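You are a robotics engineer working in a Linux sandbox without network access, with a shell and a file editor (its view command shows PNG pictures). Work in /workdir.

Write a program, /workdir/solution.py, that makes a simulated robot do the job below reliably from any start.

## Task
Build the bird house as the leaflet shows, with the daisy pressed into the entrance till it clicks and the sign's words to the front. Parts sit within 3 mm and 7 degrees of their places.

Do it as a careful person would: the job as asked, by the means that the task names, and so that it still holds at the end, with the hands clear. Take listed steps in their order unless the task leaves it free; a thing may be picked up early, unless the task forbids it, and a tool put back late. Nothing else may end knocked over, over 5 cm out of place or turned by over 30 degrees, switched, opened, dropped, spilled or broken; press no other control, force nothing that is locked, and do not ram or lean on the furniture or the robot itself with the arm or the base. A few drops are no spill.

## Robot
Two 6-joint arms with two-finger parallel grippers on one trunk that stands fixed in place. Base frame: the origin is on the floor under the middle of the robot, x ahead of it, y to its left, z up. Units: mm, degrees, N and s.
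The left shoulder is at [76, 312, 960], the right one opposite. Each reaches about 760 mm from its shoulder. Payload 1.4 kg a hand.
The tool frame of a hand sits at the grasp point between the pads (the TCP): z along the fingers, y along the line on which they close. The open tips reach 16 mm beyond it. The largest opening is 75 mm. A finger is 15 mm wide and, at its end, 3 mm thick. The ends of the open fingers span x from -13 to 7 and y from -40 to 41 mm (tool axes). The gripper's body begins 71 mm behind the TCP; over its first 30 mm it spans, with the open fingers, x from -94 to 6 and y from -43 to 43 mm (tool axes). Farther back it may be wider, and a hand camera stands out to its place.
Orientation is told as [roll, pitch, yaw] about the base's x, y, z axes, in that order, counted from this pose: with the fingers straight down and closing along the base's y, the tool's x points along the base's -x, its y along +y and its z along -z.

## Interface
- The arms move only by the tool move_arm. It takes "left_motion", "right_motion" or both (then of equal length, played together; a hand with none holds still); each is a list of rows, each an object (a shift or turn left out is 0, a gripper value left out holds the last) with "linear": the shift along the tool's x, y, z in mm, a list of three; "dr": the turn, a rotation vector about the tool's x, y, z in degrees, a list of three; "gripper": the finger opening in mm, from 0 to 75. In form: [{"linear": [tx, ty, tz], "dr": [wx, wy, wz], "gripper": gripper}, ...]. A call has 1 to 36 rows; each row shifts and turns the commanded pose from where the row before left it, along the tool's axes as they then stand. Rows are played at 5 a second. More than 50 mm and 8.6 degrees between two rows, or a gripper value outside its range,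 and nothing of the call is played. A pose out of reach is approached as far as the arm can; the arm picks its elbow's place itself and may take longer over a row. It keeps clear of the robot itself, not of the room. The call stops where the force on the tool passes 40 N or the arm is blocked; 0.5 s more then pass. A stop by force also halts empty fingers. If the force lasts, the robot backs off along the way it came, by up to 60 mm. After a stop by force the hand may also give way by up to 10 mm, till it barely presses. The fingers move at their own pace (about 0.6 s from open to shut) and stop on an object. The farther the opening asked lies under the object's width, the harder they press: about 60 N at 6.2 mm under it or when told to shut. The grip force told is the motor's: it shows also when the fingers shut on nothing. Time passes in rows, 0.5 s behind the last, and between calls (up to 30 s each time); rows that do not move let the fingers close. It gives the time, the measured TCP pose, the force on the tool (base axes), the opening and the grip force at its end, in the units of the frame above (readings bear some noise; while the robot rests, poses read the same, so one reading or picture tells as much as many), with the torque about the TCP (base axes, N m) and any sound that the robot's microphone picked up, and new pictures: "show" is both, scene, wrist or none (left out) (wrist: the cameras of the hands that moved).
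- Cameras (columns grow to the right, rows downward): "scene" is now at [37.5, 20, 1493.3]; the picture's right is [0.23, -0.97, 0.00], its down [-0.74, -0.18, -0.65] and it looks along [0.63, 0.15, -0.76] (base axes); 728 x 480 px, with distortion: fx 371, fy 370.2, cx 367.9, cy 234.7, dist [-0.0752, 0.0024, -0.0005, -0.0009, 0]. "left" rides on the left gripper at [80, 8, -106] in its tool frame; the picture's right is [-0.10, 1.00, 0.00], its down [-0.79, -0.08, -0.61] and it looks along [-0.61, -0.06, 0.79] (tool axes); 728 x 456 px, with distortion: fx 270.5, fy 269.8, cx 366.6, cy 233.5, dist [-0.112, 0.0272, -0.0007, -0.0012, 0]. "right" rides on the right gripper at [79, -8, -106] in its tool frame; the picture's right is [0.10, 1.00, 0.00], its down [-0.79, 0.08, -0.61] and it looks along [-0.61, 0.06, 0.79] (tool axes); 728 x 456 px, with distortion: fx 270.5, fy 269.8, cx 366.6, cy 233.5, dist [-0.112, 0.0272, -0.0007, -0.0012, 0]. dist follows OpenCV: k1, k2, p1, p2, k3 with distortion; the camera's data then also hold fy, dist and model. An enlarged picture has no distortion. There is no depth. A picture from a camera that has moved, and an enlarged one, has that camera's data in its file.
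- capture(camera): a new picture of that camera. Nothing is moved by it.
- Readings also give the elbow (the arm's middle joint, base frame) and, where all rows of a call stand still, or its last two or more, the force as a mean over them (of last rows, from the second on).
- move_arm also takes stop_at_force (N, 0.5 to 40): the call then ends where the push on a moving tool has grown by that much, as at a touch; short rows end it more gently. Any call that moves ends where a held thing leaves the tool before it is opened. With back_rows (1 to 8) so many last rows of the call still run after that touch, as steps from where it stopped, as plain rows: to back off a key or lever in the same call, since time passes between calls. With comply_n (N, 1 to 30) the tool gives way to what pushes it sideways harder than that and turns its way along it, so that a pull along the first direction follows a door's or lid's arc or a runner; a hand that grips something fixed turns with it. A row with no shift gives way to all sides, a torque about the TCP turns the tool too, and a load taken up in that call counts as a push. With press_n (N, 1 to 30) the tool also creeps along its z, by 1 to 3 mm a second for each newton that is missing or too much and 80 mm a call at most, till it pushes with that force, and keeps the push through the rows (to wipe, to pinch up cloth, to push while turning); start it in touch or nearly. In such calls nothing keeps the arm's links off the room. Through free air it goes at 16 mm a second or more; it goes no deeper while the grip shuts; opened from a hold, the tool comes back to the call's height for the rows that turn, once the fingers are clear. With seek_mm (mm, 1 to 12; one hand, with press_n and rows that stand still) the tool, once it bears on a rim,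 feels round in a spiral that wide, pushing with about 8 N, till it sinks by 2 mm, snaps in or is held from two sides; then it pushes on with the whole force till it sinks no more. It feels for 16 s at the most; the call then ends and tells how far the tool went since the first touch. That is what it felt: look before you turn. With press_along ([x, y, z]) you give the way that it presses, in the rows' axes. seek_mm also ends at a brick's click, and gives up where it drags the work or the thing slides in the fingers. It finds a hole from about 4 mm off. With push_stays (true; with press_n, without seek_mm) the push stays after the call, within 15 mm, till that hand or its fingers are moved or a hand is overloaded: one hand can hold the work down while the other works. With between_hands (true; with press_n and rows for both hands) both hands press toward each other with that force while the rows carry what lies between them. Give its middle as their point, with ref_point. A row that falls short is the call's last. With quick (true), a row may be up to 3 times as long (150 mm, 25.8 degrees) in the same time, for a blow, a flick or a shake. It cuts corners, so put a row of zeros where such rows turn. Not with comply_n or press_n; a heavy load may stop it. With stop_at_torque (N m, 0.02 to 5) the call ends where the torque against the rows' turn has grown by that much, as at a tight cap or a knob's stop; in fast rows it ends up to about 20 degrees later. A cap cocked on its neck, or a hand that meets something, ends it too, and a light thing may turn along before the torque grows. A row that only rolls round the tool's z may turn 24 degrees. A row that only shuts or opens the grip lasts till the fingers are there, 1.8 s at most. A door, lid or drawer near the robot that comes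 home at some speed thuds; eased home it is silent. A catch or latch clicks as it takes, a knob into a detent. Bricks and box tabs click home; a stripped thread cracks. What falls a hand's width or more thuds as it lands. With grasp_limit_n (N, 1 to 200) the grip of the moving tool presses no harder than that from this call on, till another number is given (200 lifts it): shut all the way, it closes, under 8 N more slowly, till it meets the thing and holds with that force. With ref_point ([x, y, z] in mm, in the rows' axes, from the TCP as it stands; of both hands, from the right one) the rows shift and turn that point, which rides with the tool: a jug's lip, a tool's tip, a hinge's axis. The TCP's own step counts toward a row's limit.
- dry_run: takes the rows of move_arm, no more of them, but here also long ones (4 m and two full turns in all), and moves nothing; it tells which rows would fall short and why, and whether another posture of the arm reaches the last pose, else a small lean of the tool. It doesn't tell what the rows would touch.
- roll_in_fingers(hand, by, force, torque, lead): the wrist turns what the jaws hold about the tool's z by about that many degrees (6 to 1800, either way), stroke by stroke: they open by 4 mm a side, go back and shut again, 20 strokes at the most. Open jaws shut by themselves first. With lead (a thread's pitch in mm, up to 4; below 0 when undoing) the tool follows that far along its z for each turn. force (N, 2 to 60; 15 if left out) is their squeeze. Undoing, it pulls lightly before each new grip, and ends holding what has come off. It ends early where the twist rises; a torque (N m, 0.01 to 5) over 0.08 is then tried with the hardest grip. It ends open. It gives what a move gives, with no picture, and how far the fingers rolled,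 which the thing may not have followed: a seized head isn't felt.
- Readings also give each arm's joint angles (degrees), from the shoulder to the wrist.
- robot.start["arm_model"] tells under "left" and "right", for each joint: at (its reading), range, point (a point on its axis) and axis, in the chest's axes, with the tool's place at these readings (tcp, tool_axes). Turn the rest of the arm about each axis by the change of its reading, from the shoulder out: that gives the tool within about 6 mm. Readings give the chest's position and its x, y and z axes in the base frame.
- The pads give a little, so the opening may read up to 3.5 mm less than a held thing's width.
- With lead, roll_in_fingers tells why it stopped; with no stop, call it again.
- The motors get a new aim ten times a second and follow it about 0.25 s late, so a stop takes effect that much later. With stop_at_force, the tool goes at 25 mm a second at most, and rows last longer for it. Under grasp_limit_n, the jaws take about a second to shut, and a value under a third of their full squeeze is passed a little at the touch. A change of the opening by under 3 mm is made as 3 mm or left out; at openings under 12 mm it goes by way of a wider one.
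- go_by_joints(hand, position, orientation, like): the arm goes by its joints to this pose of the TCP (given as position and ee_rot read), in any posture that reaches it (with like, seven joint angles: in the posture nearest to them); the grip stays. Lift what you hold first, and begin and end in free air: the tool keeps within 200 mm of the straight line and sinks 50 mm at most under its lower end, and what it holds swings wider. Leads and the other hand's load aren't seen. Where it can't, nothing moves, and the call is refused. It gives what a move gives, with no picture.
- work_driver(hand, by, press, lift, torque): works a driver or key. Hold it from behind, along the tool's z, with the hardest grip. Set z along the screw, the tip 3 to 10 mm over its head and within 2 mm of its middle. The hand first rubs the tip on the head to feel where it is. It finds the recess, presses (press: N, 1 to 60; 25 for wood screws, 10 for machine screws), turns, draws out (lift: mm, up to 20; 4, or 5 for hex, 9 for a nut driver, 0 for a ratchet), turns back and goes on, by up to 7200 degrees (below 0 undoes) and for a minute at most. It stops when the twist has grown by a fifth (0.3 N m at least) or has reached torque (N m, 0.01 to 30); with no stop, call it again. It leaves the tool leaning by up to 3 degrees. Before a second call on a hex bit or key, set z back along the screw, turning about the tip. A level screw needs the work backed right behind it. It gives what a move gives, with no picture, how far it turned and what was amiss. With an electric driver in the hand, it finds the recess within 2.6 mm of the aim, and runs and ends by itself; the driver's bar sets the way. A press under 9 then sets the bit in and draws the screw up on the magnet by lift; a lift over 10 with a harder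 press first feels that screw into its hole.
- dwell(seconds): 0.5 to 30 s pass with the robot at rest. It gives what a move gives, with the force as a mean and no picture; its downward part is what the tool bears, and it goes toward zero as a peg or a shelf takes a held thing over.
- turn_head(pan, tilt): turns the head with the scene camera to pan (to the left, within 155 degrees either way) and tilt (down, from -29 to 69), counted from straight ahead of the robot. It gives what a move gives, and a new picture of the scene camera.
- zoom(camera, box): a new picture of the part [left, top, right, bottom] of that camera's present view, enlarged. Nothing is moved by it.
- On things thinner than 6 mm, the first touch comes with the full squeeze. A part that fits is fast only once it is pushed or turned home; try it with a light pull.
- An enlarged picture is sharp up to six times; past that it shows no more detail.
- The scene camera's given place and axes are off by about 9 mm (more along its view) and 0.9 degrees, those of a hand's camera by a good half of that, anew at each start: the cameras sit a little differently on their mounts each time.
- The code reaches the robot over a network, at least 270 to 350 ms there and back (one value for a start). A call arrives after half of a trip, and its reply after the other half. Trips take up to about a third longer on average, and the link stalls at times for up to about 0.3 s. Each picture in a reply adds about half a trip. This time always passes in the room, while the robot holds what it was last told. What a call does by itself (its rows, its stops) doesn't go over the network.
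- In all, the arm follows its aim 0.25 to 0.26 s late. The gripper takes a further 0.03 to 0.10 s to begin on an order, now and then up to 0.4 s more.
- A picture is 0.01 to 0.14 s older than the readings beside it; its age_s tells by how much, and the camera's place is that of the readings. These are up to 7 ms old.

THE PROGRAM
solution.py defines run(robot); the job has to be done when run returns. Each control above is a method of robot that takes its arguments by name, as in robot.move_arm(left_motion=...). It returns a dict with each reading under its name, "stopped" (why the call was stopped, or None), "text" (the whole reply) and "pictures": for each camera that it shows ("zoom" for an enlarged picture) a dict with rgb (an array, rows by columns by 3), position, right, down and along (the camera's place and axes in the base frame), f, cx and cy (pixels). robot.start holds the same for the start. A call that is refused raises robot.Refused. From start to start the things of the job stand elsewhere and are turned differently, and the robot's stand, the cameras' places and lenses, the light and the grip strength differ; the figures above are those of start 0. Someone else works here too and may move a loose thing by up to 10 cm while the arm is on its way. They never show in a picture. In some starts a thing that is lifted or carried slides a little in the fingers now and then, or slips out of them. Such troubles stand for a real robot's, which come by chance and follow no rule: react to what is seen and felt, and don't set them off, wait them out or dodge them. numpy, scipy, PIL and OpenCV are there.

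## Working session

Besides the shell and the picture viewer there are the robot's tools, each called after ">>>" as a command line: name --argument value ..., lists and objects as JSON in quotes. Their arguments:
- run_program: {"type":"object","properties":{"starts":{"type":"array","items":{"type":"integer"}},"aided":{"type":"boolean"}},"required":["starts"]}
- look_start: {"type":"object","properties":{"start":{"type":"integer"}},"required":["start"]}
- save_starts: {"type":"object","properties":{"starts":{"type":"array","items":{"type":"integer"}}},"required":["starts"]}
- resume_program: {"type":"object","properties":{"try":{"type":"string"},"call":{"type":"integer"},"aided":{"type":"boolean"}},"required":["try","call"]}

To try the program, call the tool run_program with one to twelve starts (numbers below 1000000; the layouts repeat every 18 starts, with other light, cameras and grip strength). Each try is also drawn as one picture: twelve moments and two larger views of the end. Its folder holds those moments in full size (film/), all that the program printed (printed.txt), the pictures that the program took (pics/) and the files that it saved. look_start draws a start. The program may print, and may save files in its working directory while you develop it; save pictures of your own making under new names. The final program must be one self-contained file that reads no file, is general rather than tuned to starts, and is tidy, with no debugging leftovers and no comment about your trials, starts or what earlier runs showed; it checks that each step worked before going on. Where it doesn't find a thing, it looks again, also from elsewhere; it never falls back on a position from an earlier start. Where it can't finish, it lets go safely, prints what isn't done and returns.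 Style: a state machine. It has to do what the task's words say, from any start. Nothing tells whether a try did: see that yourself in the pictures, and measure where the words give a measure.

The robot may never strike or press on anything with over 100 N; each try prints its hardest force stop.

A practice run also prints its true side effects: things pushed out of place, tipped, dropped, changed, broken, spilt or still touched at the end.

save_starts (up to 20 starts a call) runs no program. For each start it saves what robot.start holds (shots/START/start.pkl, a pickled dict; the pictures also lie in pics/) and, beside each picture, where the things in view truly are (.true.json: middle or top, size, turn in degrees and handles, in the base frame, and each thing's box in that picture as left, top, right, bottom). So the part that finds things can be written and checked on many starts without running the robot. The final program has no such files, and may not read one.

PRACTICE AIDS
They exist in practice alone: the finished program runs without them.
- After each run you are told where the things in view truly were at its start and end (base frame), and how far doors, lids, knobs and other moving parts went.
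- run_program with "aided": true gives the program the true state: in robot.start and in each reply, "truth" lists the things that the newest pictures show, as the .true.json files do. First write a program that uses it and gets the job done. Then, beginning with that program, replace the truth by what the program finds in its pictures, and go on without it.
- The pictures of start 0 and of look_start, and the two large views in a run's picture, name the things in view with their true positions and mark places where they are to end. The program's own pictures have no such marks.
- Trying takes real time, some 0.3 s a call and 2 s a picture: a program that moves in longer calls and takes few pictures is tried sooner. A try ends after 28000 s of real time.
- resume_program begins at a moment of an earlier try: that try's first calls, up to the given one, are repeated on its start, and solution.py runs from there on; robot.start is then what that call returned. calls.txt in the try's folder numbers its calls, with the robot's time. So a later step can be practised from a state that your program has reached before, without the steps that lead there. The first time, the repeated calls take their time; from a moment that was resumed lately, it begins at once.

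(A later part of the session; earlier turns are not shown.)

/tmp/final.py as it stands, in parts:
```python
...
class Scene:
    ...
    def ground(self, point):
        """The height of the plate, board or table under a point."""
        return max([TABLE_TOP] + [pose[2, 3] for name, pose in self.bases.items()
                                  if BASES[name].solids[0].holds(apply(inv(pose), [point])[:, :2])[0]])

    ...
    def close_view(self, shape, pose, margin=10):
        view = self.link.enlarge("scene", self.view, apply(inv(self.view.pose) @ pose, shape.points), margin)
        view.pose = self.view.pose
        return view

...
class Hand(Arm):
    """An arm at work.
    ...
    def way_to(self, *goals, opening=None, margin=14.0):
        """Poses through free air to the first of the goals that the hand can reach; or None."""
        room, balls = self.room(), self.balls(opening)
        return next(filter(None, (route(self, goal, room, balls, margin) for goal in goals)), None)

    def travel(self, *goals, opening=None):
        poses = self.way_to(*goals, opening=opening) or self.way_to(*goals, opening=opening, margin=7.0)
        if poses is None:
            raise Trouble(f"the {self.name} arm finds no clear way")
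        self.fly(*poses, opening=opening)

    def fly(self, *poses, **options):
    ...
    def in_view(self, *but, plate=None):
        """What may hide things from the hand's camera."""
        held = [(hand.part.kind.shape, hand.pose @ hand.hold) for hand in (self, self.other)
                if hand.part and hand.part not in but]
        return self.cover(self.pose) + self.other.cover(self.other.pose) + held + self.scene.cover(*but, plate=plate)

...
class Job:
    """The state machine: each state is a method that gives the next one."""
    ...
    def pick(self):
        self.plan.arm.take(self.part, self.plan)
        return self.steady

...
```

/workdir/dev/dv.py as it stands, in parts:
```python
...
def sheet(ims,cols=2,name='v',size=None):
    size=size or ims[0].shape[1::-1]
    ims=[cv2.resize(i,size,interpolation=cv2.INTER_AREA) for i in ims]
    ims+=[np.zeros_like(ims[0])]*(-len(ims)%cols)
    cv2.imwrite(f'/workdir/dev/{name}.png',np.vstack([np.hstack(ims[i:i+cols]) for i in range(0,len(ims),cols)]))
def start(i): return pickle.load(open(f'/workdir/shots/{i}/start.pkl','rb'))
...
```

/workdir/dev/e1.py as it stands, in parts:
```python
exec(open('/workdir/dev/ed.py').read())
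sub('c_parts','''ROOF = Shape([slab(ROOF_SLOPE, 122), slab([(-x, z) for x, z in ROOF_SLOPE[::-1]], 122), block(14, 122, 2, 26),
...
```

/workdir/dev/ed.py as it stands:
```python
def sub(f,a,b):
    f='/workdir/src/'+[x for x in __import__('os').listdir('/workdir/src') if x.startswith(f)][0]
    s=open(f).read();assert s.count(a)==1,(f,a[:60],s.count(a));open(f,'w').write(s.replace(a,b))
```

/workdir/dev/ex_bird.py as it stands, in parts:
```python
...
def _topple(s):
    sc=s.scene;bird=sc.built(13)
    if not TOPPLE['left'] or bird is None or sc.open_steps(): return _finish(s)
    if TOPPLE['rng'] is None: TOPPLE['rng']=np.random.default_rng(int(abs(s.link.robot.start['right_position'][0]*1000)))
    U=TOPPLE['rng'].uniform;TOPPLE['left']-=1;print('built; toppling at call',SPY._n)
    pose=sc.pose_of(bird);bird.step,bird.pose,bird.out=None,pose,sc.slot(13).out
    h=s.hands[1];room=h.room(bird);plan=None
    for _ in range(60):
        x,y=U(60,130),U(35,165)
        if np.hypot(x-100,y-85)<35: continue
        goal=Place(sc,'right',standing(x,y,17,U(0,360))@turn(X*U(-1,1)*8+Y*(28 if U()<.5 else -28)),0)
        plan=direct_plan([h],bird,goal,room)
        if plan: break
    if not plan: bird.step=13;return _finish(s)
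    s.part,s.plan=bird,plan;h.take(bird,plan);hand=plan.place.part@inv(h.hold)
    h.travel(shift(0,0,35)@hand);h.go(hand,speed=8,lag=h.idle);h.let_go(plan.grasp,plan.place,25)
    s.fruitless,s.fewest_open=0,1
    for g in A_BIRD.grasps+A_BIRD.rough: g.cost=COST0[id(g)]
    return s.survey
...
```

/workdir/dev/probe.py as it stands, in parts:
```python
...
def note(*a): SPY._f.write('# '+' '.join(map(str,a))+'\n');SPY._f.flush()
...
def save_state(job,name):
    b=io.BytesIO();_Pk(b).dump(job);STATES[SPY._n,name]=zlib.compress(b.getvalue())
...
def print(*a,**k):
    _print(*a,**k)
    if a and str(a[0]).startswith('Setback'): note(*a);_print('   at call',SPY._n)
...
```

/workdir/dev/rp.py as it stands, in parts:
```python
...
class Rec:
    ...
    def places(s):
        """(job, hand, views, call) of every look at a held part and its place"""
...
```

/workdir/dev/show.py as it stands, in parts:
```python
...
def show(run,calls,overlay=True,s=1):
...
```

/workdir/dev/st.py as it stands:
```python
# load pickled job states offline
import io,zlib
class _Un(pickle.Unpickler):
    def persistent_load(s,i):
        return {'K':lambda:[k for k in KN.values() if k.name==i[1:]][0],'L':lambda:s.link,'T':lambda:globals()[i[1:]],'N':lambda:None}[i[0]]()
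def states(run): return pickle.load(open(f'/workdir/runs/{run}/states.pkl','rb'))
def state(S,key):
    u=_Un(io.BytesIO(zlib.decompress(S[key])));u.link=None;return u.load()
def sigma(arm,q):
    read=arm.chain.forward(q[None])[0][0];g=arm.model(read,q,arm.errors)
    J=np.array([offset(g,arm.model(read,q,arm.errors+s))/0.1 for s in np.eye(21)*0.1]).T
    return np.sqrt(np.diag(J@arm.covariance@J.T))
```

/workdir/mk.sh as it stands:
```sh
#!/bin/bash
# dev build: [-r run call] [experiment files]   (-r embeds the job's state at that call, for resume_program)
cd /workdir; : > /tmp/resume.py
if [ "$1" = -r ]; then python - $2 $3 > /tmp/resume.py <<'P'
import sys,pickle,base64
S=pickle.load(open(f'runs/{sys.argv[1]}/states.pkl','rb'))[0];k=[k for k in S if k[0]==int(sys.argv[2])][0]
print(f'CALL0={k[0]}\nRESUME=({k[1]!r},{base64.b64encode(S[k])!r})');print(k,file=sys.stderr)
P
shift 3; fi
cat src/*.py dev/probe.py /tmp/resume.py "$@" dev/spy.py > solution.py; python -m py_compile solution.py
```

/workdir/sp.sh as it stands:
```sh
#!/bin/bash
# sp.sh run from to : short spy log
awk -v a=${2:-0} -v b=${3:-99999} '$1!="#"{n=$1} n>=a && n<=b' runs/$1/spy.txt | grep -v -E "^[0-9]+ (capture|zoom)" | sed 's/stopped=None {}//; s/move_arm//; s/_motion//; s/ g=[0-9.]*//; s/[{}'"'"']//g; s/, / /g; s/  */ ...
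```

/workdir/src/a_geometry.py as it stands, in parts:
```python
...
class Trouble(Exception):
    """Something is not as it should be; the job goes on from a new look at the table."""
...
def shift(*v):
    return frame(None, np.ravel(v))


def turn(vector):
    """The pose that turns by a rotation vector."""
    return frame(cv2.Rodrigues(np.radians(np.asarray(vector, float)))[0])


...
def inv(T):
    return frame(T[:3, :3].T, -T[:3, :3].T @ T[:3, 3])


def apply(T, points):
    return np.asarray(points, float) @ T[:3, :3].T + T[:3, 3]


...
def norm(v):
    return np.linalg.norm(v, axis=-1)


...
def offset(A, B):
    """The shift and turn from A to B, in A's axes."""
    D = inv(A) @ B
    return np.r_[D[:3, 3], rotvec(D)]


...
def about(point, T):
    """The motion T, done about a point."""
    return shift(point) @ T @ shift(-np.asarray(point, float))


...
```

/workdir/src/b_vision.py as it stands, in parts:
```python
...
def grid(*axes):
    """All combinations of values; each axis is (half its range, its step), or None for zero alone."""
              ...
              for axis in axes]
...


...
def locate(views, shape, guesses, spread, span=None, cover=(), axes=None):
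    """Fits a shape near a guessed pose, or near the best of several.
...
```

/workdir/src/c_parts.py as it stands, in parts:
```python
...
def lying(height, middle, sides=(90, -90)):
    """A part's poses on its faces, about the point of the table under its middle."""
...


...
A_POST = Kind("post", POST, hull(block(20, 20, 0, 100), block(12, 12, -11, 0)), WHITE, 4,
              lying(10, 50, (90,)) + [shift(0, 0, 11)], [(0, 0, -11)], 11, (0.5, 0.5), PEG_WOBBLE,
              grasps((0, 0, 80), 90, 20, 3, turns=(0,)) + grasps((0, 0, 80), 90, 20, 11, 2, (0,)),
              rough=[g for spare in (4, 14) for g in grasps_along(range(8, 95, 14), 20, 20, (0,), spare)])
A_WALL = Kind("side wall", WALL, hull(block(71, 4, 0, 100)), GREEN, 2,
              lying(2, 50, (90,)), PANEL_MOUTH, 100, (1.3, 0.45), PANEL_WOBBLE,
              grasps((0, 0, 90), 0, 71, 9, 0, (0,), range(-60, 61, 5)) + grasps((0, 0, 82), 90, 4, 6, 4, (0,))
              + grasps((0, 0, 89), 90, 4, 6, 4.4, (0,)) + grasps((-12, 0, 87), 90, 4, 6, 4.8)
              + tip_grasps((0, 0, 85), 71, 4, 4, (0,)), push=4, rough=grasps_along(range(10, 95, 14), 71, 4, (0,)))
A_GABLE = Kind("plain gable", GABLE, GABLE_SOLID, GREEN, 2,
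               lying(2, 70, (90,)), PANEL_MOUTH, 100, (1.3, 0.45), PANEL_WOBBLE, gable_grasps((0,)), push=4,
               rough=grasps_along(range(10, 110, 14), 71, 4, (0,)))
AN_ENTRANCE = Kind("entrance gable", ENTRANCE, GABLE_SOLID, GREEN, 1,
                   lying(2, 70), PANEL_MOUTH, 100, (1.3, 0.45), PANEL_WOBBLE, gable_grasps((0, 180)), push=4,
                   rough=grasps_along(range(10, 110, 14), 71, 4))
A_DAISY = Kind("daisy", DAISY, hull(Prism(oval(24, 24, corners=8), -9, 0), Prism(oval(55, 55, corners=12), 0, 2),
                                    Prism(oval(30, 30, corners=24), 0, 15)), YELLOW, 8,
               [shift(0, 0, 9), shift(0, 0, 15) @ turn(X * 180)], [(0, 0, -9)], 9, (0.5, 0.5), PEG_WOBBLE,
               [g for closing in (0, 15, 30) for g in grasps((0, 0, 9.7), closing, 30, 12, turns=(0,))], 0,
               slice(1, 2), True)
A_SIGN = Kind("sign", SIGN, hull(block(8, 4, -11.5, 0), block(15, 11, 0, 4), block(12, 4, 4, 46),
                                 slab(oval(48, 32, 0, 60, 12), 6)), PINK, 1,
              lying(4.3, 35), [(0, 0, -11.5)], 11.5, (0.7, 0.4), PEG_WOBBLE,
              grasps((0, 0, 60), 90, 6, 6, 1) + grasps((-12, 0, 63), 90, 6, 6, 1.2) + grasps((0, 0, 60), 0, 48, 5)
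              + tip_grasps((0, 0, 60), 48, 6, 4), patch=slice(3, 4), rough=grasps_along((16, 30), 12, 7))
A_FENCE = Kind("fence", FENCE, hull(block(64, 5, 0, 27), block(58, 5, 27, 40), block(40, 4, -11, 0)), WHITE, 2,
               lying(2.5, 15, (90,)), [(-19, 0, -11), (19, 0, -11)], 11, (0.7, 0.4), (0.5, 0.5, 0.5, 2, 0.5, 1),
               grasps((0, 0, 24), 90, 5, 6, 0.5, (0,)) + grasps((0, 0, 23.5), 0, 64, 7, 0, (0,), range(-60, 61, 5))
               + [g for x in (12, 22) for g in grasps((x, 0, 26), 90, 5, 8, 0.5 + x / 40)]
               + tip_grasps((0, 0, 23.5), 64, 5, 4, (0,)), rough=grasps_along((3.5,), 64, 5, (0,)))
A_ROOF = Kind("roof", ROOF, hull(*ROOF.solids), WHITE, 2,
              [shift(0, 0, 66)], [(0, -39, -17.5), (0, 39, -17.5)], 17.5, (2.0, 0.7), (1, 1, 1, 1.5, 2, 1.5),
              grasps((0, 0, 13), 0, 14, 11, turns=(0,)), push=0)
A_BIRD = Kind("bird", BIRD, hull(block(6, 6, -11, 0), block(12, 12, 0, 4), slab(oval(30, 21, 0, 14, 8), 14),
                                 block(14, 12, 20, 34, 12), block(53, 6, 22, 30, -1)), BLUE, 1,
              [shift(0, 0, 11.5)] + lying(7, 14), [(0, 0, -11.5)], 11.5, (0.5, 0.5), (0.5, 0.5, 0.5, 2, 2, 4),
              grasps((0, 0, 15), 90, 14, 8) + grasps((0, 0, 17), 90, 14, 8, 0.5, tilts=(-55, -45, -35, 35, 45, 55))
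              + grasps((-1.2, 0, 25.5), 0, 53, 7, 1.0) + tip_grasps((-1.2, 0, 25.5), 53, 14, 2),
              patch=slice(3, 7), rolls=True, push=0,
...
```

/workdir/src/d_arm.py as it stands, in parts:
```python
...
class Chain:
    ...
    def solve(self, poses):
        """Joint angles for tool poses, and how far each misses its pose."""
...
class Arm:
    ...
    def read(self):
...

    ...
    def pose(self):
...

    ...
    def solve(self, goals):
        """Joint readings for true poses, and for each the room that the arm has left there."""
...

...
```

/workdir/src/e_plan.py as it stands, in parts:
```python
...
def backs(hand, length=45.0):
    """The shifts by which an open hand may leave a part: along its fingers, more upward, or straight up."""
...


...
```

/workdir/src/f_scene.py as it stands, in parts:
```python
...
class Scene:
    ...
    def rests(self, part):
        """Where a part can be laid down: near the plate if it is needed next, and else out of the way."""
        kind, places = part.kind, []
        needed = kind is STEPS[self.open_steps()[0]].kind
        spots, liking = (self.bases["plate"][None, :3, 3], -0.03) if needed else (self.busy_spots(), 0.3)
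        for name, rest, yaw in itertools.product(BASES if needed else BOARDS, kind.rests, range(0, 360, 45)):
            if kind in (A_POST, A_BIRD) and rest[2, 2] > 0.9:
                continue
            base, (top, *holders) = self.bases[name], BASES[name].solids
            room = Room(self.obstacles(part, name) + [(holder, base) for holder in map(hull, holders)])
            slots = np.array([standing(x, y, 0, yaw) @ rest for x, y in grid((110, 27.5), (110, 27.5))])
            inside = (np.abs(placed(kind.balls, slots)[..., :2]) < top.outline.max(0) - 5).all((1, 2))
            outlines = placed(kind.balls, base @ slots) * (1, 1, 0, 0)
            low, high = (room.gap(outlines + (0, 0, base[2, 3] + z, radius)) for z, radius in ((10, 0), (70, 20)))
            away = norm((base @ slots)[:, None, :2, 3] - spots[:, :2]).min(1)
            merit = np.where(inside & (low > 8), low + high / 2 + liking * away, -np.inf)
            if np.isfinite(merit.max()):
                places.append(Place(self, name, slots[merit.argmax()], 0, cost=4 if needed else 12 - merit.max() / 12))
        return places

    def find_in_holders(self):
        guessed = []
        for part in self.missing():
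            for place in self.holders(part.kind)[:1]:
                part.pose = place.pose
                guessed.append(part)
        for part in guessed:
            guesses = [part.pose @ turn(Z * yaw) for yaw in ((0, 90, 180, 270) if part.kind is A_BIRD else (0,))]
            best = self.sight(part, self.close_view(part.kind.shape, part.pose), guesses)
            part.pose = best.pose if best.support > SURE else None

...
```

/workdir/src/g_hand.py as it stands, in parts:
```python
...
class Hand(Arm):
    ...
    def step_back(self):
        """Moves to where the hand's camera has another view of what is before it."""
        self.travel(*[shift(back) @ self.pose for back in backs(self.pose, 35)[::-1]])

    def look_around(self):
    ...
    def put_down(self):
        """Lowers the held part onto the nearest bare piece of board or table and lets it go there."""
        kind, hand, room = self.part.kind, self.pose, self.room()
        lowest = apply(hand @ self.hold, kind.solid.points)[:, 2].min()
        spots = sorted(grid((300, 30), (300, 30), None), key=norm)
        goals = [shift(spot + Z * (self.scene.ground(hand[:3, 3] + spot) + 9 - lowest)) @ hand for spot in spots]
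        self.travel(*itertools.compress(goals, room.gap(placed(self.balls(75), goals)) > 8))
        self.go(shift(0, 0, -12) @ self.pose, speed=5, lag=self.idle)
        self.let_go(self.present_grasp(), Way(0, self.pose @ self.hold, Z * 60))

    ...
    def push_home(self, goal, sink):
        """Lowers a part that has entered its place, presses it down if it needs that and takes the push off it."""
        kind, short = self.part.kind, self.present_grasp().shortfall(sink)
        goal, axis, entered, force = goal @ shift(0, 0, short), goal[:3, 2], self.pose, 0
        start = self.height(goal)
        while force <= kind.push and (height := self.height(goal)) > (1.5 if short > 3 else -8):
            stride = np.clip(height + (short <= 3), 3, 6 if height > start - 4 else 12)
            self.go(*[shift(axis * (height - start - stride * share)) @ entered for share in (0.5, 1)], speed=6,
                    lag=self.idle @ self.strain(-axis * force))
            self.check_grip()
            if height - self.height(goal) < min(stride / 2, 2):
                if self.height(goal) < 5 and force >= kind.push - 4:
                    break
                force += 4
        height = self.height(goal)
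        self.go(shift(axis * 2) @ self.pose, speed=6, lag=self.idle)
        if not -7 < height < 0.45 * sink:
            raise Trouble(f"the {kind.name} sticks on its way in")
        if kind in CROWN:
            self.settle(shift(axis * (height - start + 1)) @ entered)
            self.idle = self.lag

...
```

```bash
cd /workdir && cat > dev/t81.py <<'E'
exec(open('/workdir/dev/rp.py').read())
R=Rec('043_start229')
for j,h,views,n in R.places():
    if not 595<n<610: continue
    kind,hand,cover=h.part.kind,h.pose,h.in_view(h.part)
    before=inv(h.taken_by.hand) if 0 else h.first_hold
    sight = apply(before, kind.mouth).mean(0) - h.mount[:3, 3]
    axes = hand @ turn(Y * np.degrees(np.arctan2(sight[0], sight[2])))
    res=[]
    for dx in range(-9,10,3):
      for dz in range(-27,7,3):
        for tilt in (-8,-4,0,4,8):
            g=hand@before@shift(dx,0,dz)@about(np.array([0,0,30.]),turn(Y*tilt))
            if abs(tilt)==8 and abs(dx)>3: continue
            s=locate(views[::-1],kind.shape,g,(2,.7,2,.8,2,.8),None,cover,axes)
            res.append((s.support,s.shown,offset(hand@before,s.pose).round(1)))
    res.sort(key=lambda r:-r[0]);print(n)
    for r in res[:8]: print('  ',round(r[0],2),round(r[1]),r[2])
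E
timeout 550 python dev/t81.py; for r in runs/042_start21*; do awk '/^# carry fence .* R5/{f=1} /^# (release|recover)/{f=0} f&&/zoom/{print $1}' $r/spy.txt | while read n; do grep -E "^$n fence" $r/vision.txt | awk '{printf "%s ",$3}'; echo -n "| "; done; echo; done | sed 's/sup=//g'
```

```text
599
   0.7 103 [ 2.4 -0.2 -5.4 -0.1 -4.7 -0.1]
   0.69 102 [ 1.3 -0.3 -6.3 -0.1 -5.2 -0.1]
   0.67 104 [ 4.7 -0.2 -3.4 -0.2 -3.7  0.1]
   0.65 106 [ 6.4 -0.1 -0.  -0.1 -0.4  0.2]
   0.63 101 [ 3.4 -0.1 -0.5 -0.1 -0.7 -0.2]
   0.63 105 [ 4.2 -0.1  1.  -0.1  4.4  0.2]
   0.62 105 [ 8.3 -0.1 -0.7 -0.1 -3.9  0.2]
   0.62 105 [ 7.2 -0.1  3.1 -0.1  4.1  0.3]
603
   0.69 102 [ 2.5 -0.3 -5.5 -0.1 -4.9 -0.1]
   0.67 105 [ 4.8 -0.2 -3.6 -0.2 -4.  -0. ]
   0.65 101 [ 4.1 -0.2  0.9 -0.1  4.2  0.2]
   0.65 106 [ 6.2 -0.2 -0.2 -0.2 -0.5  0.2]
   0.65 100 [ 3.7 -0.2 -0.2 -0.1 -0.4  0. ]
   0.64 108 [10.3 -0.1  0.7 -0.1 -3.3  0.3]
   0.64 100 [-0.1 -0.3 -6.3 -0.1 -4.3 -0. ]
   0.64 121 [ -0.6  -0.4 -14.1  -0.5   7.6  -0.1]
607
   0.74 92 [  1.7  -0.6 -26.5  -0.5  -3.9   0.3]
   0.73 90 [ -7.   -0.5 -23.7  -0.3   7.2   0.4]
   0.72 88 [ -2.5  -0.5 -26.9  -0.3  -0.7   0.4]
   0.71 85 [ -0.9  -0.5 -26.6  -0.3  -4.2   0.4]
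   0.71 85 [ -8.1  -0.5 -23.9  -0.4   4.3   0.4]
   0.71 94 [  0.6  -0.5 -27.4  -0.3  -0.4   0.5]
   0.71 101 [ 3.7 -0.3 -0.2 -0.2 -0.4  0.3]
   0.7 103 [ 2.2 -0.3 -5.4 -0.2 -4.5  0.2]

0.65 0.67 0.67 | 0.70 0.70 0.70 | 0.69 0.68 0.62 | 0.64 0.64 0.68 | 0.63 0.64 0.64 | 0.64 0.65 0.66 | 
0.73 0.74 0.58 | 0.71 0.69 0.70 | 0.71 0.72 0.68 | 0.78 0.78 | 0.73 0.75 0.75 | 0.73 0.76 0.73 | 
0.69 0.68 0.69 | 0.68 0.68 0.69 | 0.71 0.70 0.74 | 0.70 0.69 0.71 | 0.64 0.65 0.65 | 0.71 0.71 0.71 | 0.70 0.70 0.69 | 

0.68 0.70 0.68 | 0.71 0.73 0.65 | 0.72 0.73 0.66 | 0.72 0.71 0.64 | 0.70 0.70 0.73 | 0.69 0.70 0.70 | 0.74 0.72 0.73 | 0.74 0.74 0.75 | 

0.69 0.70 0.70 | 0.72 0.72 0.72 | 0.69 0.69 0.69 | 0.68 0.65 0.69 | 0.66 0.68 0.68 | 0.69 0.70 0.69 | 0.67 0.67 0.68 | 0.61 0.64 0.65 | 
```

```bash
cd /workdir && cat runs/043_start228/printed.txt | head -30; n=$(grep -A1 "no clear way" runs/043_start228/printed.txt | grep -m1 "at call" | awk '{print $3}'); ./sp.sh 043_start228 $((n-22)) $((n+14)) 150
```

```text
built; toppling at call 796
Setback: the fingers missed the bird.
   at call 831
Setback: the right arm finds no clear way.
   at call 850
Setback: the right arm finds no clear way.
   at call 857
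Setback: the right arm finds no clear way.
   at call 864
Setback: the right arm finds no clear way.
   at call 871
Setback: the right arm finds no clear way.
   at call 878
Setback: the right arm finds no clear way.
   at call 885
Not done: bird.
cpu 214.696142913 calls 886 t 1792.1
828 right: 1 t=1639.9 p=[477.1 -317.0 776.9] r=[-0.2 40.0 122.3] f=[-2.9 2.7 7.2] gap=67.0 
829 right: 1 t=1641.0 p=[477.1 -317.1 776.8] r=[-0.3 40.1 122.2] f=[-1.8 2.7 9.7] gap=67.2 
830 right: 5 t=1642.9 p=[477.1 -317.1 776.2] r=[-0.2 40.1 122.4] f=[-6.9 1.4 13.3] gap=67.0 
831 right: 1 t=1644.4 p=[479.3 -320.5 778.0] r=[-0.3 41.0 122.0] f=[-4.3 -1.4 11.1] gap=0.0 
# Setback: the fingers missed the bird.
# recover bird None R53/50
832 right: 4 t=1646.2 p=[479.6 -320.8 778.5] r=[-0.2 41.0 122.1] f=[-3.5 2.4 8.9] gap=0.0 
833 right: 8 t=1648.6 p=[461.8 -300.1 797.1] r=[-1.0 40.2 120.3] f=[0.3 -0.6 -1.4] gap=0.0 
# survey bird None R53/50
834 right: 36 t=1656.9 p=[187.7 -509.9 1038.4] r=[-0.4 -6.1 -54.6] f=[1.6 -2.9 2.2] gap=0.0 
835 right: 2 t=1658.2 p=[196.0 -522.3 1022.0] r=[-0.4 -5.0 -54.8] f=[-0.5 -1.8 0.8] gap=0.0 
836 turn_head pan: 0 tilt: 52 t=1659.5 p=[195.6 -522.5 1022.0] r=[-0.4 -4.9 -54.9] f=[0.1 0.7 0.2] gap=0.0 
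# choose bird None
# plan_righting bird None
# pick bird 13 R14/35
848 right: 26 t=1692.1 p=[486.6 -349.2 839.9] r=[0.6 -33.5 -109.3] f=[-5.2 -1.1 0.5] gap=28.1 
# Setback: the right arm finds no clear way.
# recover bird 13 R14/35
# survey bird 13 R14/35
851 right: 26 t=1700.1 p=[196.5 -523.6 1021.1] r=[-0.4 -4.9 -54.9] f=[3.6 -3.2 1.6] gap=28.1 
852 turn_head pan: 0 tilt: 52 t=1701.5 p=[196.1 -523.7 1020.9] r=[-0.3 -5.0 -55.0] f=[0.1 -0.6 0.7] gap=28.1 
# choose bird None
# plan_righting bird None
# pick bird 13 R14/35
855 right: 26 t=1710.7 p=[484.6 -347.9 838.7] r=[0.5 -33.6 -109.3] f=[-1.9 -0.2 1.0] gap=28.1 
# Setback: the right arm finds no clear way.
# recover bird 13 R14/35
# survey bird 13 R14/35
858 right: 26 t=1718.6 p=[197.1 -525.0 1020.6] r=[-0.3 -5.0 -54.8] f=[1.9 -1.8 1.7] gap=28.1 
859 turn_head pan: 0 tilt: 52 t=1720.0 p=[197.1 -525.0 1020.5] r=[-0.3 -4.9 -54.8] f=[0.5 -1.2 1.1] gap=28.1 
# choose bird None
# plan_righting bird None
# pick bird 13 R14/35
862 right: 26 t=1729.3 p=[484.7 -348.6 840.0] r=[0.5 -33.4 -109.5] f=[-6.6 -1.1 0.0] gap=28.1 
# Setback: the right arm finds no clear way.
# recover bird 13 R14/35
# survey bird 13 R14/35
```

```bash
cd /workdir && grep -E "^(83[6-9]|84[0-9]|850) " runs/043_start228/vision.txt | grep -v -E "post|wall|gable|sign|fence" | cut -c1-140 | tail -32; python dev/show.py 043_start228 849 850 $(grep -E "^(83[6-9]|84[0-7]) bird" runs/043_start228/vision.txt | awk '{print $1}' | uniq | tail -2)
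```

```text
841 bird sup=0.20 n=79 d=[-0.13  0.68 -0.    0.   -0.    3.12] at=[ 491.2 -349.5  767.5] yaw=-38.8 up=1.00
841 bird sup=0.20 n=77 d=[-2.03  1.68 -1.1  -1.35 -0.13  7.3 ] at=[ 490.5 -348.8  766.4] yaw=-37.7 up=1.00
842 bird sup=0.13 n=126 d=[ 1.47  3.63 -0.07  0.    0.    0.05] at=[ 499.9 -305.5  761.4] yaw=75.0 up=1.00
842 bird sup=0.13 n=126 d=[ 0.51  0.29 -0.01 -0.   -0.    0.64] at=[ 499.7 -304.9  761.5] yaw=75.7 up=1.00
842 bird sup=0.16 n=130 d=[-0.75 -1.98 -1.75  2.35  0.34  0.23] at=[ 501.3 -309.5  759.8] yaw=-104.8 up=1.00
843 bird sup=0.14 n=128 d=[-1.15  3.74 -0.06 -0.   -0.    1.44] at=[ 435.1 -330.5  767.4] yaw=1.4 up=1.00
843 bird sup=0.13 n=128 d=[-2.15  0.38 -0.04 -0.    0.   -0.01] at=[ 432.9 -330.1  767.5] yaw=1.4 up=1.00
843 bird sup=0.13 n=119 d=[-1.55  2.84 -1.85 -0.37  0.17  1.55] at=[ 434.7 -331.3  765.7] yaw=1.5 up=1.00
844 bird sup=0.50 n=140 d=[-1.3   0.73 -0.06 -0.01 -0.03 -6.34] at=[ 492.6 -363.9  767.4] yaw=68.7 up=1.00
844 bird sup=0.50 n=140 d=[ 0.04 -0.03 -0.04 -0.01 -0.03  0.03] at=[ 492.6 -363.9  767.5] yaw=68.7 up=1.00
844 bird sup=0.56 n=128 d=[-1.68 -0.88 -2.29  0.23 -1.03 -6.08] at=[ 494.  -364.7  765.2] yaw=68.9 up=1.00
844 bird sup=0.54 n=137 d=[-1.08  0.31 -0.46 -0.27 -1.04 -5.98] at=[ 493.  -363.8  767. ] yaw=69.0 up=1.00
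844 bird sup=0.54 n=136 d=[ 0.34 -0.49 -0.61 -0.04 -1.41  0.7 ] at=[ 493.1 -363.8  766.9] yaw=69.4 up=1.00
844 bird sup=0.54 n=137 d=[ 0.13 -0.76 -0.92 -0.03 -1.19  0.5 ] at=[ 493.3 -364.   766.6] yaw=69.2 up=1.00
844 bird sup=0.41 n=131 d=[-0.64 -1.33 -0.18 -3.22 -1.09  0.47] at=[ 501.7 -362.9  760.9] yaw=-108.2 up=0.90
845 bird sup=0.33 n=84 d=[-2.15 -5.14 -0.05  0.01 -0.   -1.44] at=[ 185.2 -495.1  761.4] yaw=-76.4 up=1.00
845 bird sup=0.29 n=131 d=[-1.91  0.41 -0.01 -0.01 -0.01 -0.23] at=[ 185.1 -493.1  761.5] yaw=-76.7 up=1.00
845 bird sup=0.34 n=122 d=[ 3.28  0.5  -1.73 -2.43  0.51  2.41] at=[ 187.3 -483.9  759.8] yaw=92.4 up=1.00
845 bird sup=0.33 n=136 d=[ 0.87  1.32 -0.16  0.33  0.27 -2.49] at=[ 186.2 -488.1  761.3] yaw=-92.5 up=1.00
845 bird sup=0.32 n=120 d=[-6.29  3.52 -3.67  2.18  0.54 -5.37] at=[ 187.2 -481.4  760.4] yaw=-81.2 up=0.93
845 bird sup=0.34 n=134 d=[ 0.03  1.87 -0.93  0.49 -1.38 -7.55] at=[ 190.3 -489.6  761.1] yaw=-83.6 up=0.97
845 bird sup=0.35 n=126 d=[ 6.76 -4.05  1.35  3.6   0.44 -9.21] at=[ 190.2 -489.8  760.5] yaw=92.4 up=0.93
846 bird sup=0.19 n=149 d=[-2.33  0.06 -0.77  0.   -4.15 -0.  ] at=[ 196.3 -538.   757.1] yaw=145.9 up=-0.00
846 bird sup=0.17 n=155 d=[-0.43 -0.06  4.95 -0.    1.63 -0.  ] at=[ 199.4 -534.2  756.9] yaw=147.5 up=0.00
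846 bird sup=0.21 n=162 d=[-1.69  1.58 -0.09  0.39 -5.54 -0.02] at=[ 196.1 -537.1  758.6] yaw=144.5 up=-0.01
847 roof sup=0.81 n=131 d=[ 0.03 -0.63 -0.96 -0.07  0.   -0.02] at=[467.7  15.1 919. ] yaw=89.4 up=1.00
847 roof sup=0.81 n=131 d=[ 0.42 -0.04 -0.07  0.36  0.01 -0.42] at=[467.1  15.1 919.9] yaw=89.4 up=1.00
849 right sup=0.90 n=85 d=[ 0.18 -4.02  1.04 -0.64  0.21  0.25] at=[ 344.1 -257.8  757. ] yaw=-88.8 up=1.00
849 right sup=0.90 n=85 d=[ 0.19 -4.03  1.04 -0.64  0.22  0.25] at=[ 344.1 -257.8  757. ] yaw=-88.7 up=1.00
850 bird sup=0.19 n=143 d=[-0.11  0.55 -0.06 -0.    0.03  2.85] at=[ 490.3 -363.7  765.8] yaw=72.1 up=1.00
850 bird sup=0.21 n=146 d=[ 0.03  1.9   0.28  0.07 -0.09  1.  ] at=[ 489.1 -363.1  766.2] yaw=70.2 up=1.00
850 bird sup=0.21 n=121 d=[ 1.18  1.84 -0.57  0.17 -0.36 -0.04] at=[ 489.5 -362.   759.3] yaw=69.2 up=1.00
```

View /workdir/dev/v.png

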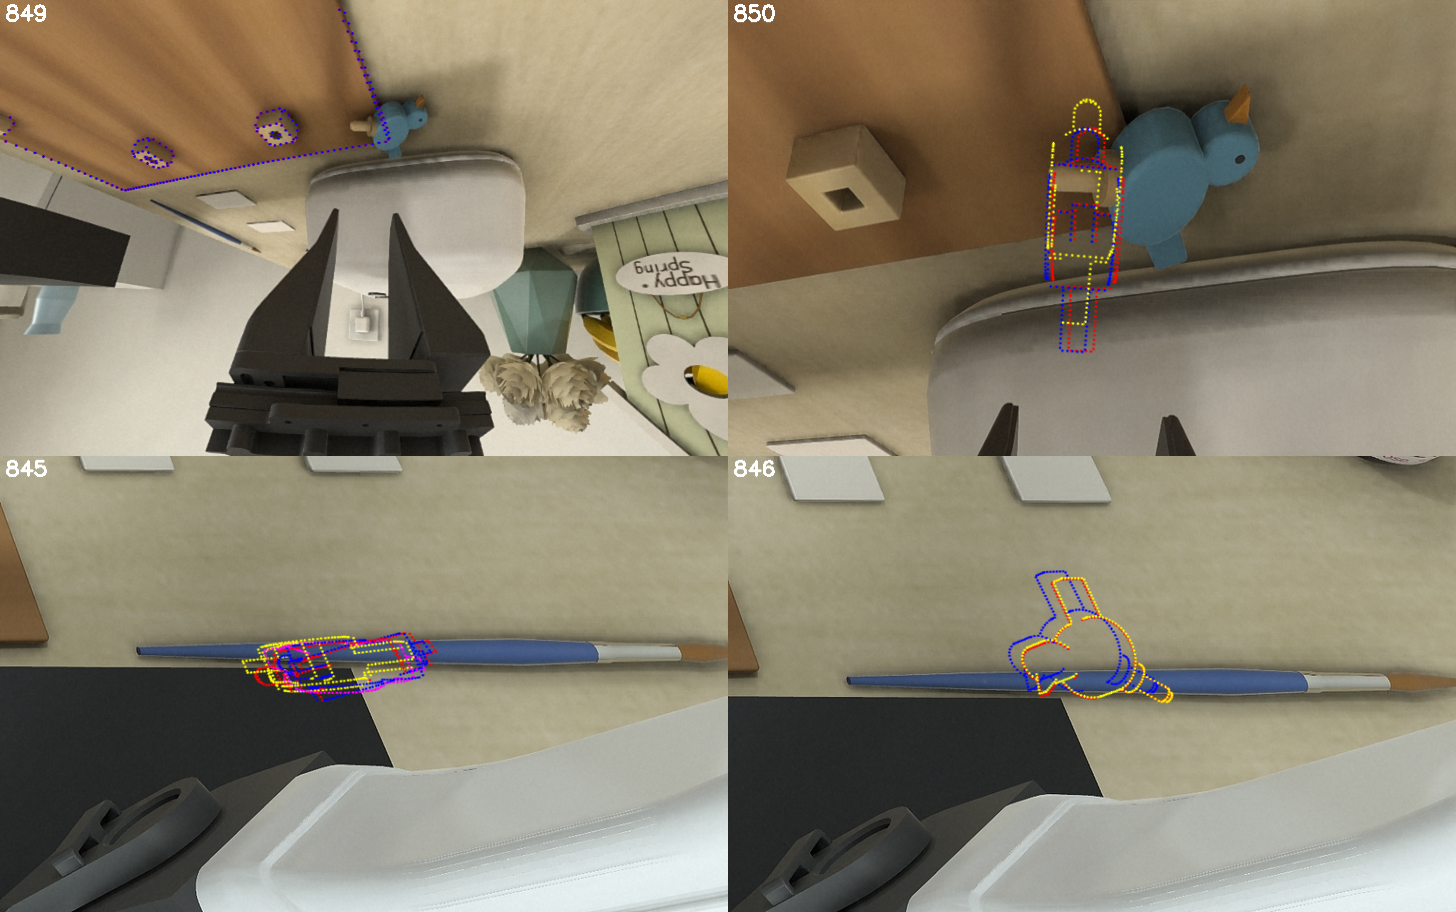

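```bash
cd /workdir && for s in 232 233 234 235; do echo "== $s"; tr '\n' ' ' < runs/043_start$s/printed.txt | sed 's/Setback: //g; s/ *at call//g' | cut -c1-700; echo; done; cat > dev/t82.py <<'E'
exec(open('/workdir/dev/show.py').read().split("if __name__")[0])
ims=[]
for a in sys.argv[1:]:
    run,c=a.split(':');ims+=show(run,[int(c)])
sheet(ims,3,size=(582,365))
E
```

```text
== 232
built; toppling 811 built; toppling 911 the bird is not where it was. 941 Not done: bird. cpu 422.607624307 calls 1146 t 2410.8 

== 233
built; toppling 722 built; toppling 841 built; toppling 956 the bird is not where it was. 987 the bird is not where it was. 1008 the bird is not where it was. 1029 the bird is not where it was. 1050 the bird is not where it was. 1071 Not done: bird. cpu 441.490983534 calls 1072 t 2223.2 

== 234
built; toppling 702 built; toppling 848 the bird is not where it was. 875 the bird is not where it was. 888 the bird is not where it was. 901 the bird is not where it was. 914 the bird is not where it was. 928 the bird is not where it was. 961 the bird is not where it was. 974 Not done: bird. cpu 588.637076731 calls 975 t 2200.4 

== 235
the fingers are stopped short of the entrance gable. 466 built; toppling 807 the bird is not where it was. 859 the bird is not where it was. 907 the bird is not where it was. 951 the bird is not where it was. 964 Not done: bird. cpu 399.689344844 calls 985 t 2079.3 
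```

```bash
cd /workdir && for x in "232 941" "233 987" "234 875" "235 859"; do set -- $x; echo "== $1"; awk -v n=$2 '$1<=n && $1>n-24 && $2=="bird"' runs/043_start$1/vision.txt | sort -k3,3r | head -2 | cut -c1-140; awk -v n=$2 '$1==n && $2=="bird"' runs/043_start$1/vision.txt | cut -c1-140; done; best(){ awk -v n=$2 '$1<=n-4 && $1>n-24 && $2=="bird"' runs/043_start$1/vision.txt | sort -k3,3r | head -1 | awk '{print $1}'; }; python dev/t82.py 043_start232:$(best 232 941) 043_start233:$(best 233 987) 043_start234:$(best 234 875) 043_start232:941 043_start233:987 043_start234:875 043_start235:$(best 235 859) 043_start235:859
```

```text
== 232
933 bird sup=0.54 n=89 d=[-3.91  7.23 -3.69 -2.68  0.44  3.91] at=[ 230.4 -575.   761.2] yaw=-88.6 up=0.93
931 bird sup=0.43 n=116 d=[ 1.29  2.   -1.11 -0.42 -0.85  3.82] at=[ 514.1 -423.5  760.4] yaw=108.8 up=1.00
941 bird sup=0.08 n=141 d=[ 0.03 -0.17 -0.27 -0.14  0.04  0.25] at=[ 229.  -574.7  761.7] yaw=-88.6 up=0.94
941 bird sup=0.15 n=146 d=[ 1.17 -3.46  0.75  0.13  0.04 -0.18] at=[ 225.6 -575.8  761.4] yaw=-89.1 up=0.94
941 bird sup=0.16 n=147 d=[0.53 3.18 0.3  0.11 0.34 0.32] at=[ 232.1 -575.4  757.1] yaw=-88.5 up=0.94
== 233
978 bird sup=0.52 n=123 d=[-4.67  1.54  0.32  5.64  1.87 -8.28] at=[ 553.2 -367.1  768.4] yaw=118.7 up=0.96
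980 bird sup=0.46 n=131 d=[ 0.46  1.8   1.1   3.65 -1.29 -2.52] at=[ 543.8 -369.9  768.4] yaw=103.3 up=0.98
987 bird sup=0.26 n=115 d=[-0.19 -0.19  0.3   0.65  0.46 -1.48] at=[ 553.6 -366.6  768.8] yaw=117.2 up=0.96
987 bird sup=0.31 n=142 d=[-0.47 -0.23  0.09  0.53  0.41 -1.63] at=[ 553.8 -366.8  768.7] yaw=117.1 up=0.96
987 bird sup=0.30 n=126 d=[ 1.29 -3.17  0.89  0.38  0.39 -1.45] at=[ 555.2 -363.8  763.7] yaw=117.2 up=0.96
== 234
865 bird sup=0.74 n=166 d=[-0.74 -2.07  0.5   0.79 -0.41 -5.8 ] at=[ 646.  -299.5  760.7] yaw=-52.8 up=0.22
865 bird sup=0.74 n=166 d=[-1.93 -1.65 -0.18  0.83 -1.38 -5.87] at=[ 646.1 -299.5  760.6] yaw=-52.9 up=0.22
875 bird sup=0.15 n=160 d=[-0.58 -0.07  0.09  0.23  2.1  -0.4 ] at=[ 645.3 -301.   759.9] yaw=-55.1 up=0.21
875 bird sup=0.23 n=160 d=[-1.57  0.12  3.51 -0.51 -2.71  0.25] at=[ 647.4 -298.3  760.6] yaw=-50.2 up=0.21
875 bird sup=0.20 n=95 d=[-7.35  2.78  1.15  0.04  0.6   0.12] at=[ 642.3 -294.4  752.5] yaw=-53.5 up=0.21
== 235
852 bird sup=0.61 n=83 d=[-2.42  7.77 -2.58 -2.47  0.94  3.84] at=[ 236.2 -475.8  761.8] yaw=-90.6 up=0.95
838 bird sup=0.48 n=146 d=[-1.69  2.26 -2.3  -0.07 -0.83 -7.14] at=[ 445.3 -353.8  765.2] yaw=-97.1 up=1.00
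859 bird sup=0.25 n=118 d=[-2.29  6.68 -2.01  0.24  0.6   2.08] at=[ 243.2 -473.6  761.9] yaw=-88.5 up=0.95
859 bird sup=0.26 n=118 d=[-5.96  6.59 -2.78  0.39  0.51  1.79] at=[ 243.4 -469.9  761.2] yaw=-88.8 up=0.95
859 bird sup=0.26 n=118 d=[-3.17  8.3  -2.5   0.63  0.25  1.9 ] at=[ 244.9 -472.8  756. ] yaw=-88.8 up=0.95
```

View /workdir/dev/v.png

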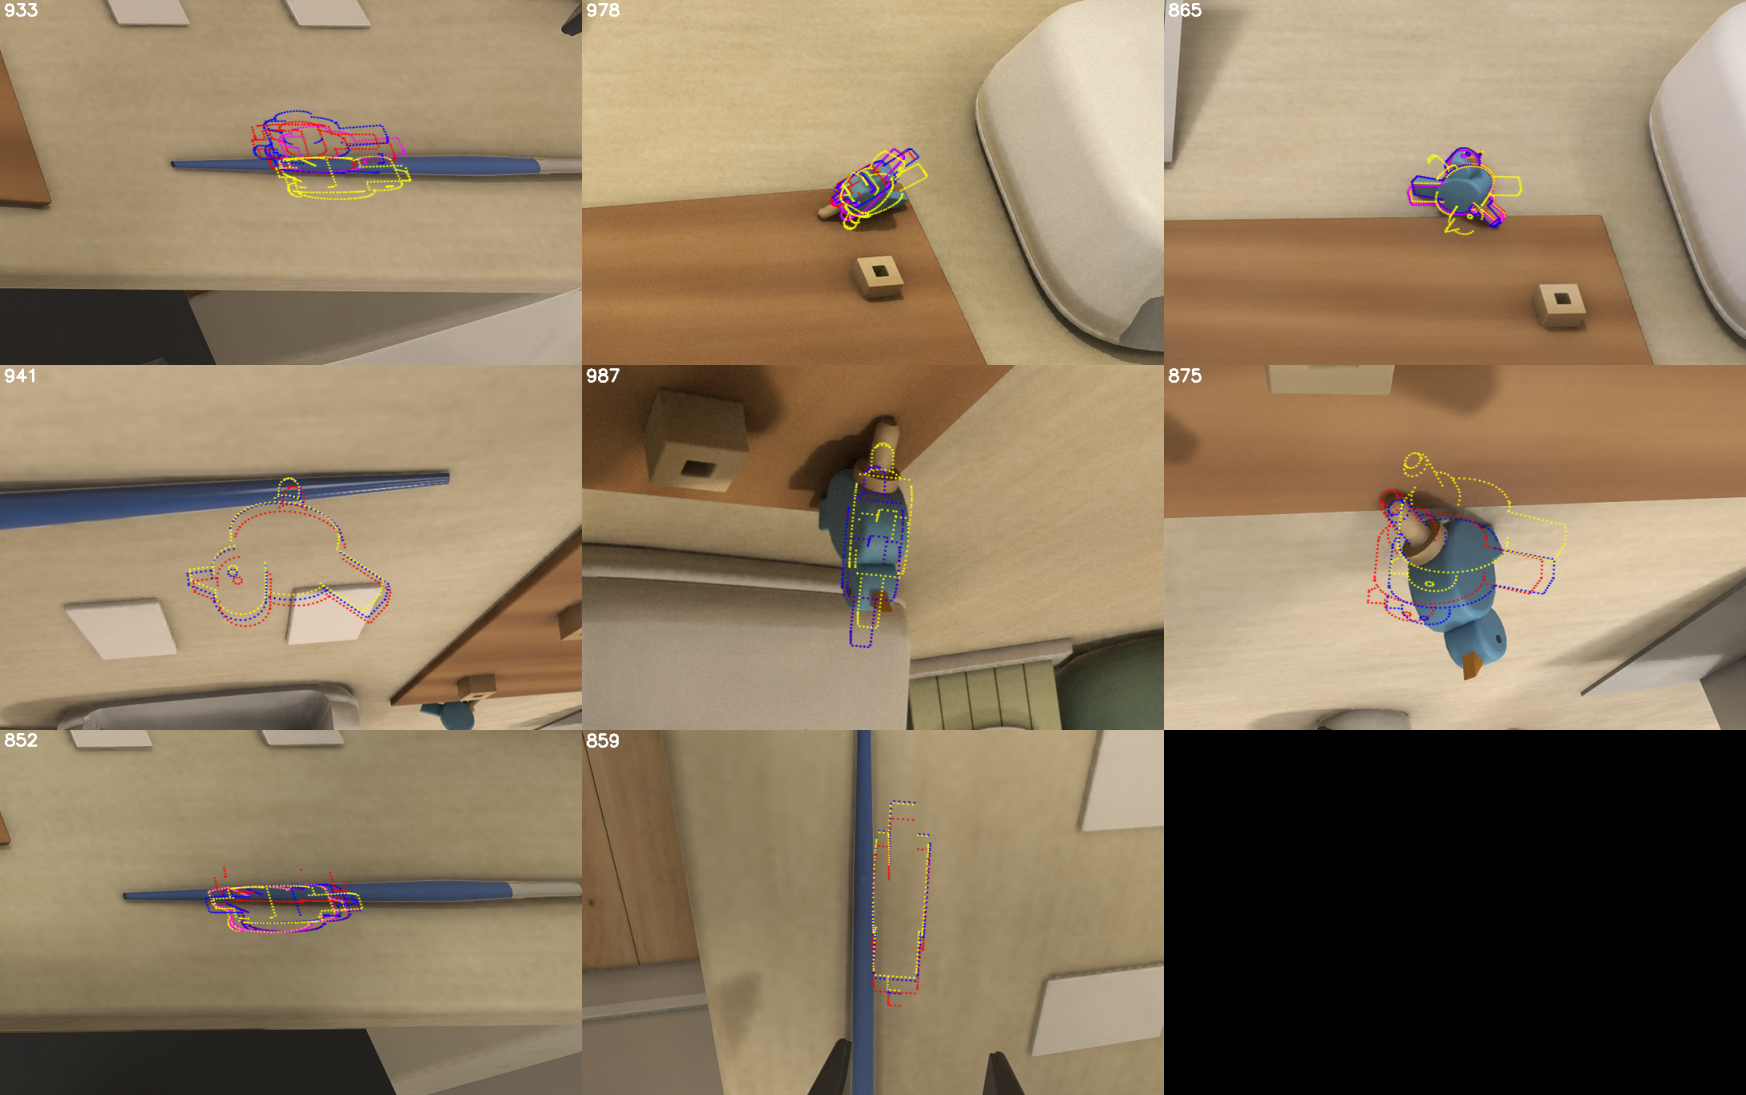

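```bash
cd /workdir && cp -r src bak/src_043 && cat > /tmp/e.py <<'E'
exec(open('/workdir/dev/ed.py').read())
sub('c_parts','''              [shift(0, 0, 11.5)] + lying(7, 14), [(0, 0, -11.5)]''','''              lying(7, 14), [(0, 0, -11.5)]''')
sub('f_scene','''            if kind in (A_POST, A_BIRD) and rest[2, 2] > 0.9:''','''            if kind is A_POST and rest[2, 2] > 0.9:''')
sub('f_scene','''for yaw in ((0, 90, 180, 270) if part.kind is A_BIRD else (0,))]''','''for yaw in range(0, 360 if part.kind is A_BIRD else 1, 15)]''')
sub('g_hand','''        """Moves to where the hand's camera has another view of what is before it."""
        self.travel(*[shift(back) @ self.pose for back in backs(self.pose, 35)[::-1]])
''','''        """Moves, if there is room for it, to where the hand's camera has another view of what is before it."""
        if poses := self.way_to(*[shift(back) @ self.pose for back in backs(self.pose, 35)[::-1]], margin=7.0):
            self.fly(*poses)
''')
sub('g_hand','''        """Lowers the held part onto the nearest bare piece of board or table and lets it go there."""
        kind, hand, room = self.part.kind, self.pose, self.room()
        lowest = apply(hand @ self.hold, kind.solid.points)[:, 2].min()
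        spots = sorted(grid((300, 30), (300, 30), None), key=norm)
        goals = [shift(spot + Z * (self.scene.ground(hand[:3, 3] + spot) + 9 - lowest)) @ hand for spot in spots]
''','''        """Lowers the held part onto a bare spot on or between the boards and lets it go there."""
        scene, hand, room = self.scene, self.pose, self.room()
        points = apply(hand @ self.hold, self.part.kind.solid.points)
        foot = np.r_[points[:, :2].mean(0), points[:, 2].min()]
        spots = sorted(scene.middle + grid((90, 15), (390, 15), None),
                       key=lambda spot: norm(spot - scene.bases[self.name][:3, 3]))
        goals = [shift(np.r_[spot[:2], scene.ground(spot) + 9] - foot) @ hand for spot in spots]
''')
sub('g_hand','''        if not -7 < height < 0.45 * sink:
            raise Trouble(f"the {kind.name} sticks on its way in")
''','''        if height < -7:
            self.hold = self.first_hold = inv(self.taken_by.hand)
            raise Trouble(f"the {kind.name} does not reach down as far as it seemed to")
        if height > 0.45 * sink:
            raise Trouble(f"the {kind.name} sticks on its way in")
''')
E
python /tmp/e.py; cat > dev/ex_slide.py <<'E'

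# dev only: takes parts off the planned grasp, as if they had slid, and records a head picture with each look
SL={'rng':None,'true':None,'job':None,'log':[],'share':0.4}
_take=Hand.take
def _slid_take(s,part,plan):
    if SL['rng'] is None: SL['rng']=np.random.default_rng(int(abs(s.link.robot.start['right_position'][0]*1000)))
    U=SL['rng'].uniform;g=plan.grasp;k=part.kind;thin=g.width<15
    p=SL['share']*(2 if g.width<8 else 0.5 if k is A_POST else 1)
    if U()>p or g.low or part.pose[2,2]<.9 or getattr(part,'slid',0)>1 or k is A_DAISY:
        _take(s,part,plan);SL['true']=s.hold;return
    part.slid=getattr(part,'slid',0)+1
    most={A_POST:24,A_WALL:12 if thin else 9,A_GABLE:8,AN_ENTRANCE:8,A_SIGN:12 if thin else 4,A_FENCE:13 if thin else 3,A_ROOF:10,A_BIRD:6 if thin else 2}[k]
    d,a=U(min(3,most/2),most),U(-9,9)*(U()<.6)*(.4 if k is A_ROOF else 1)
    hand=shift(0,0,d)@g.hand@shift(0,0,10)@turn(Y*a)@shift(0,0,-10)
    if s.solve([plan.pick.part@hand])[1][0]<3: _take(s,part,plan);SL['true']=s.hold;return
    g2=dataclasses.replace(g,hand=hand);note('SLIDE',k.name,round(d,1),round(a,1))
    _take(s,part,plan._replace(grasp=g2));SL['true']=s.hold
    s.hold=s.first_hold=s.hold@hand@inv(g.hand);s.taken_by=g
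Hand.take=_slid_take
_ji=Job.__init__
def _j(s,r): _ji(s,r);SL['job']=s
Job.__init__=_j
_sh=Hand.sight_held
def _held(s,views,*a):
    v=s.scene.close_view(s.part.kind.shape,s.pose@s.first_hold,25)
    save_state(SL['job'],'held');SL['log'].append((SPY._n,s.name,[w.call for w in views],v.pose,SL['true']))
    pickle.dump(SL['log'],open('held.pkl','wb'))
    try: _sh(s,views,*a)
    finally: note('  holderr',offset(inv(SL['true']),inv(s.hold)).round(1))
Hand.sight_held=_held
E
./mk.sh dev/ex_slide.py; cat dev/dv.py | head -40; cat dev/st.py
```

```text
import sys,glob,json,pickle,time
for f in sorted(glob.glob('/workdir/src/*.py')):
    exec(compile(open(f).read(),f,'exec'))
np.set_printoptions(precision=2,suppress=True,linewidth=170)
def load(p):
    p=p[:-4] if p.endswith('.png') else p
    d=json.load(open(p+'.json'));d['rgb']=cv2.imread(p+'.png')[...,::-1].copy();return View(d)
def draw(view,things,cover=(),s=1,im=None,color=(0,0,255)):
    if im is None: im=cv2.resize(view.rgb[...,::-1],None,fx=s,fy=s,interpolation=cv2.INTER_CUBIC)
    for sh,T in things:
        o=Outline(view,sh,T,cover)
        for p in o.pixels:
            q=(p+.5)*s-.5
            cv2.circle(im,(int(q[0]*16),int(q[1]*16)),10,color,-1,cv2.LINE_AA,4)
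    return im
def sheet(ims,cols=2,name='v',size=None):
    size=size or ims[0].shape[1::-1]
    ims=[cv2.resize(i,size,interpolation=cv2.INTER_AREA) for i in ims]
    ims+=[np.zeros_like(ims[0])]*(-len(ims)%cols)
    cv2.imwrite(f'/workdir/dev/{name}.png',np.vstack([np.hstack(ims[i:i+cols]) for i in range(0,len(ims),cols)]))
def start(i): return pickle.load(open(f'/workdir/shots/{i}/start.pkl','rb'))
def truth(i):
    out={}
    for cam in ('scene','left','right'):
        for th in json.load(open(f'/workdir/shots/{i}/pics/000_{cam}.true.json'))['things']:
            if th['centre'] not in [t['centre'] for t in out.get(th['name'],[])]: out.setdefault(th['name'],[]).append(th)
    return out
def asview(d):
    v=View.__new__(View);v.__dict__.update(d);return v
# load pickled job states offline
import io,zlib
class _Un(pickle.Unpickler):
    def persistent_load(s,i):
        return {'K':lambda:[k for k in KN.values() if k.name==i[1:]][0],'L':lambda:s.link,'T':lambda:globals()[i[1:]],'N':lambda:None}[i[0]]()
def states(run): return pickle.load(open(f'/workdir/runs/{run}/states.pkl','rb'))
def state(S,key):
    u=_Un(io.BytesIO(zlib.decompress(S[key])));u.link=None;return u.load()
def sigma(arm,q):
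    read=arm.chain.forward(q[None])[0][0];g=arm.model(read,q,arm.errors)
    J=np.array([offset(g,arm.model(read,q,arm.errors+s))/0.1 for s in np.eye(21)*0.1]).T
    return np.sqrt(np.diag(J@arm.covariance@J.T))
```

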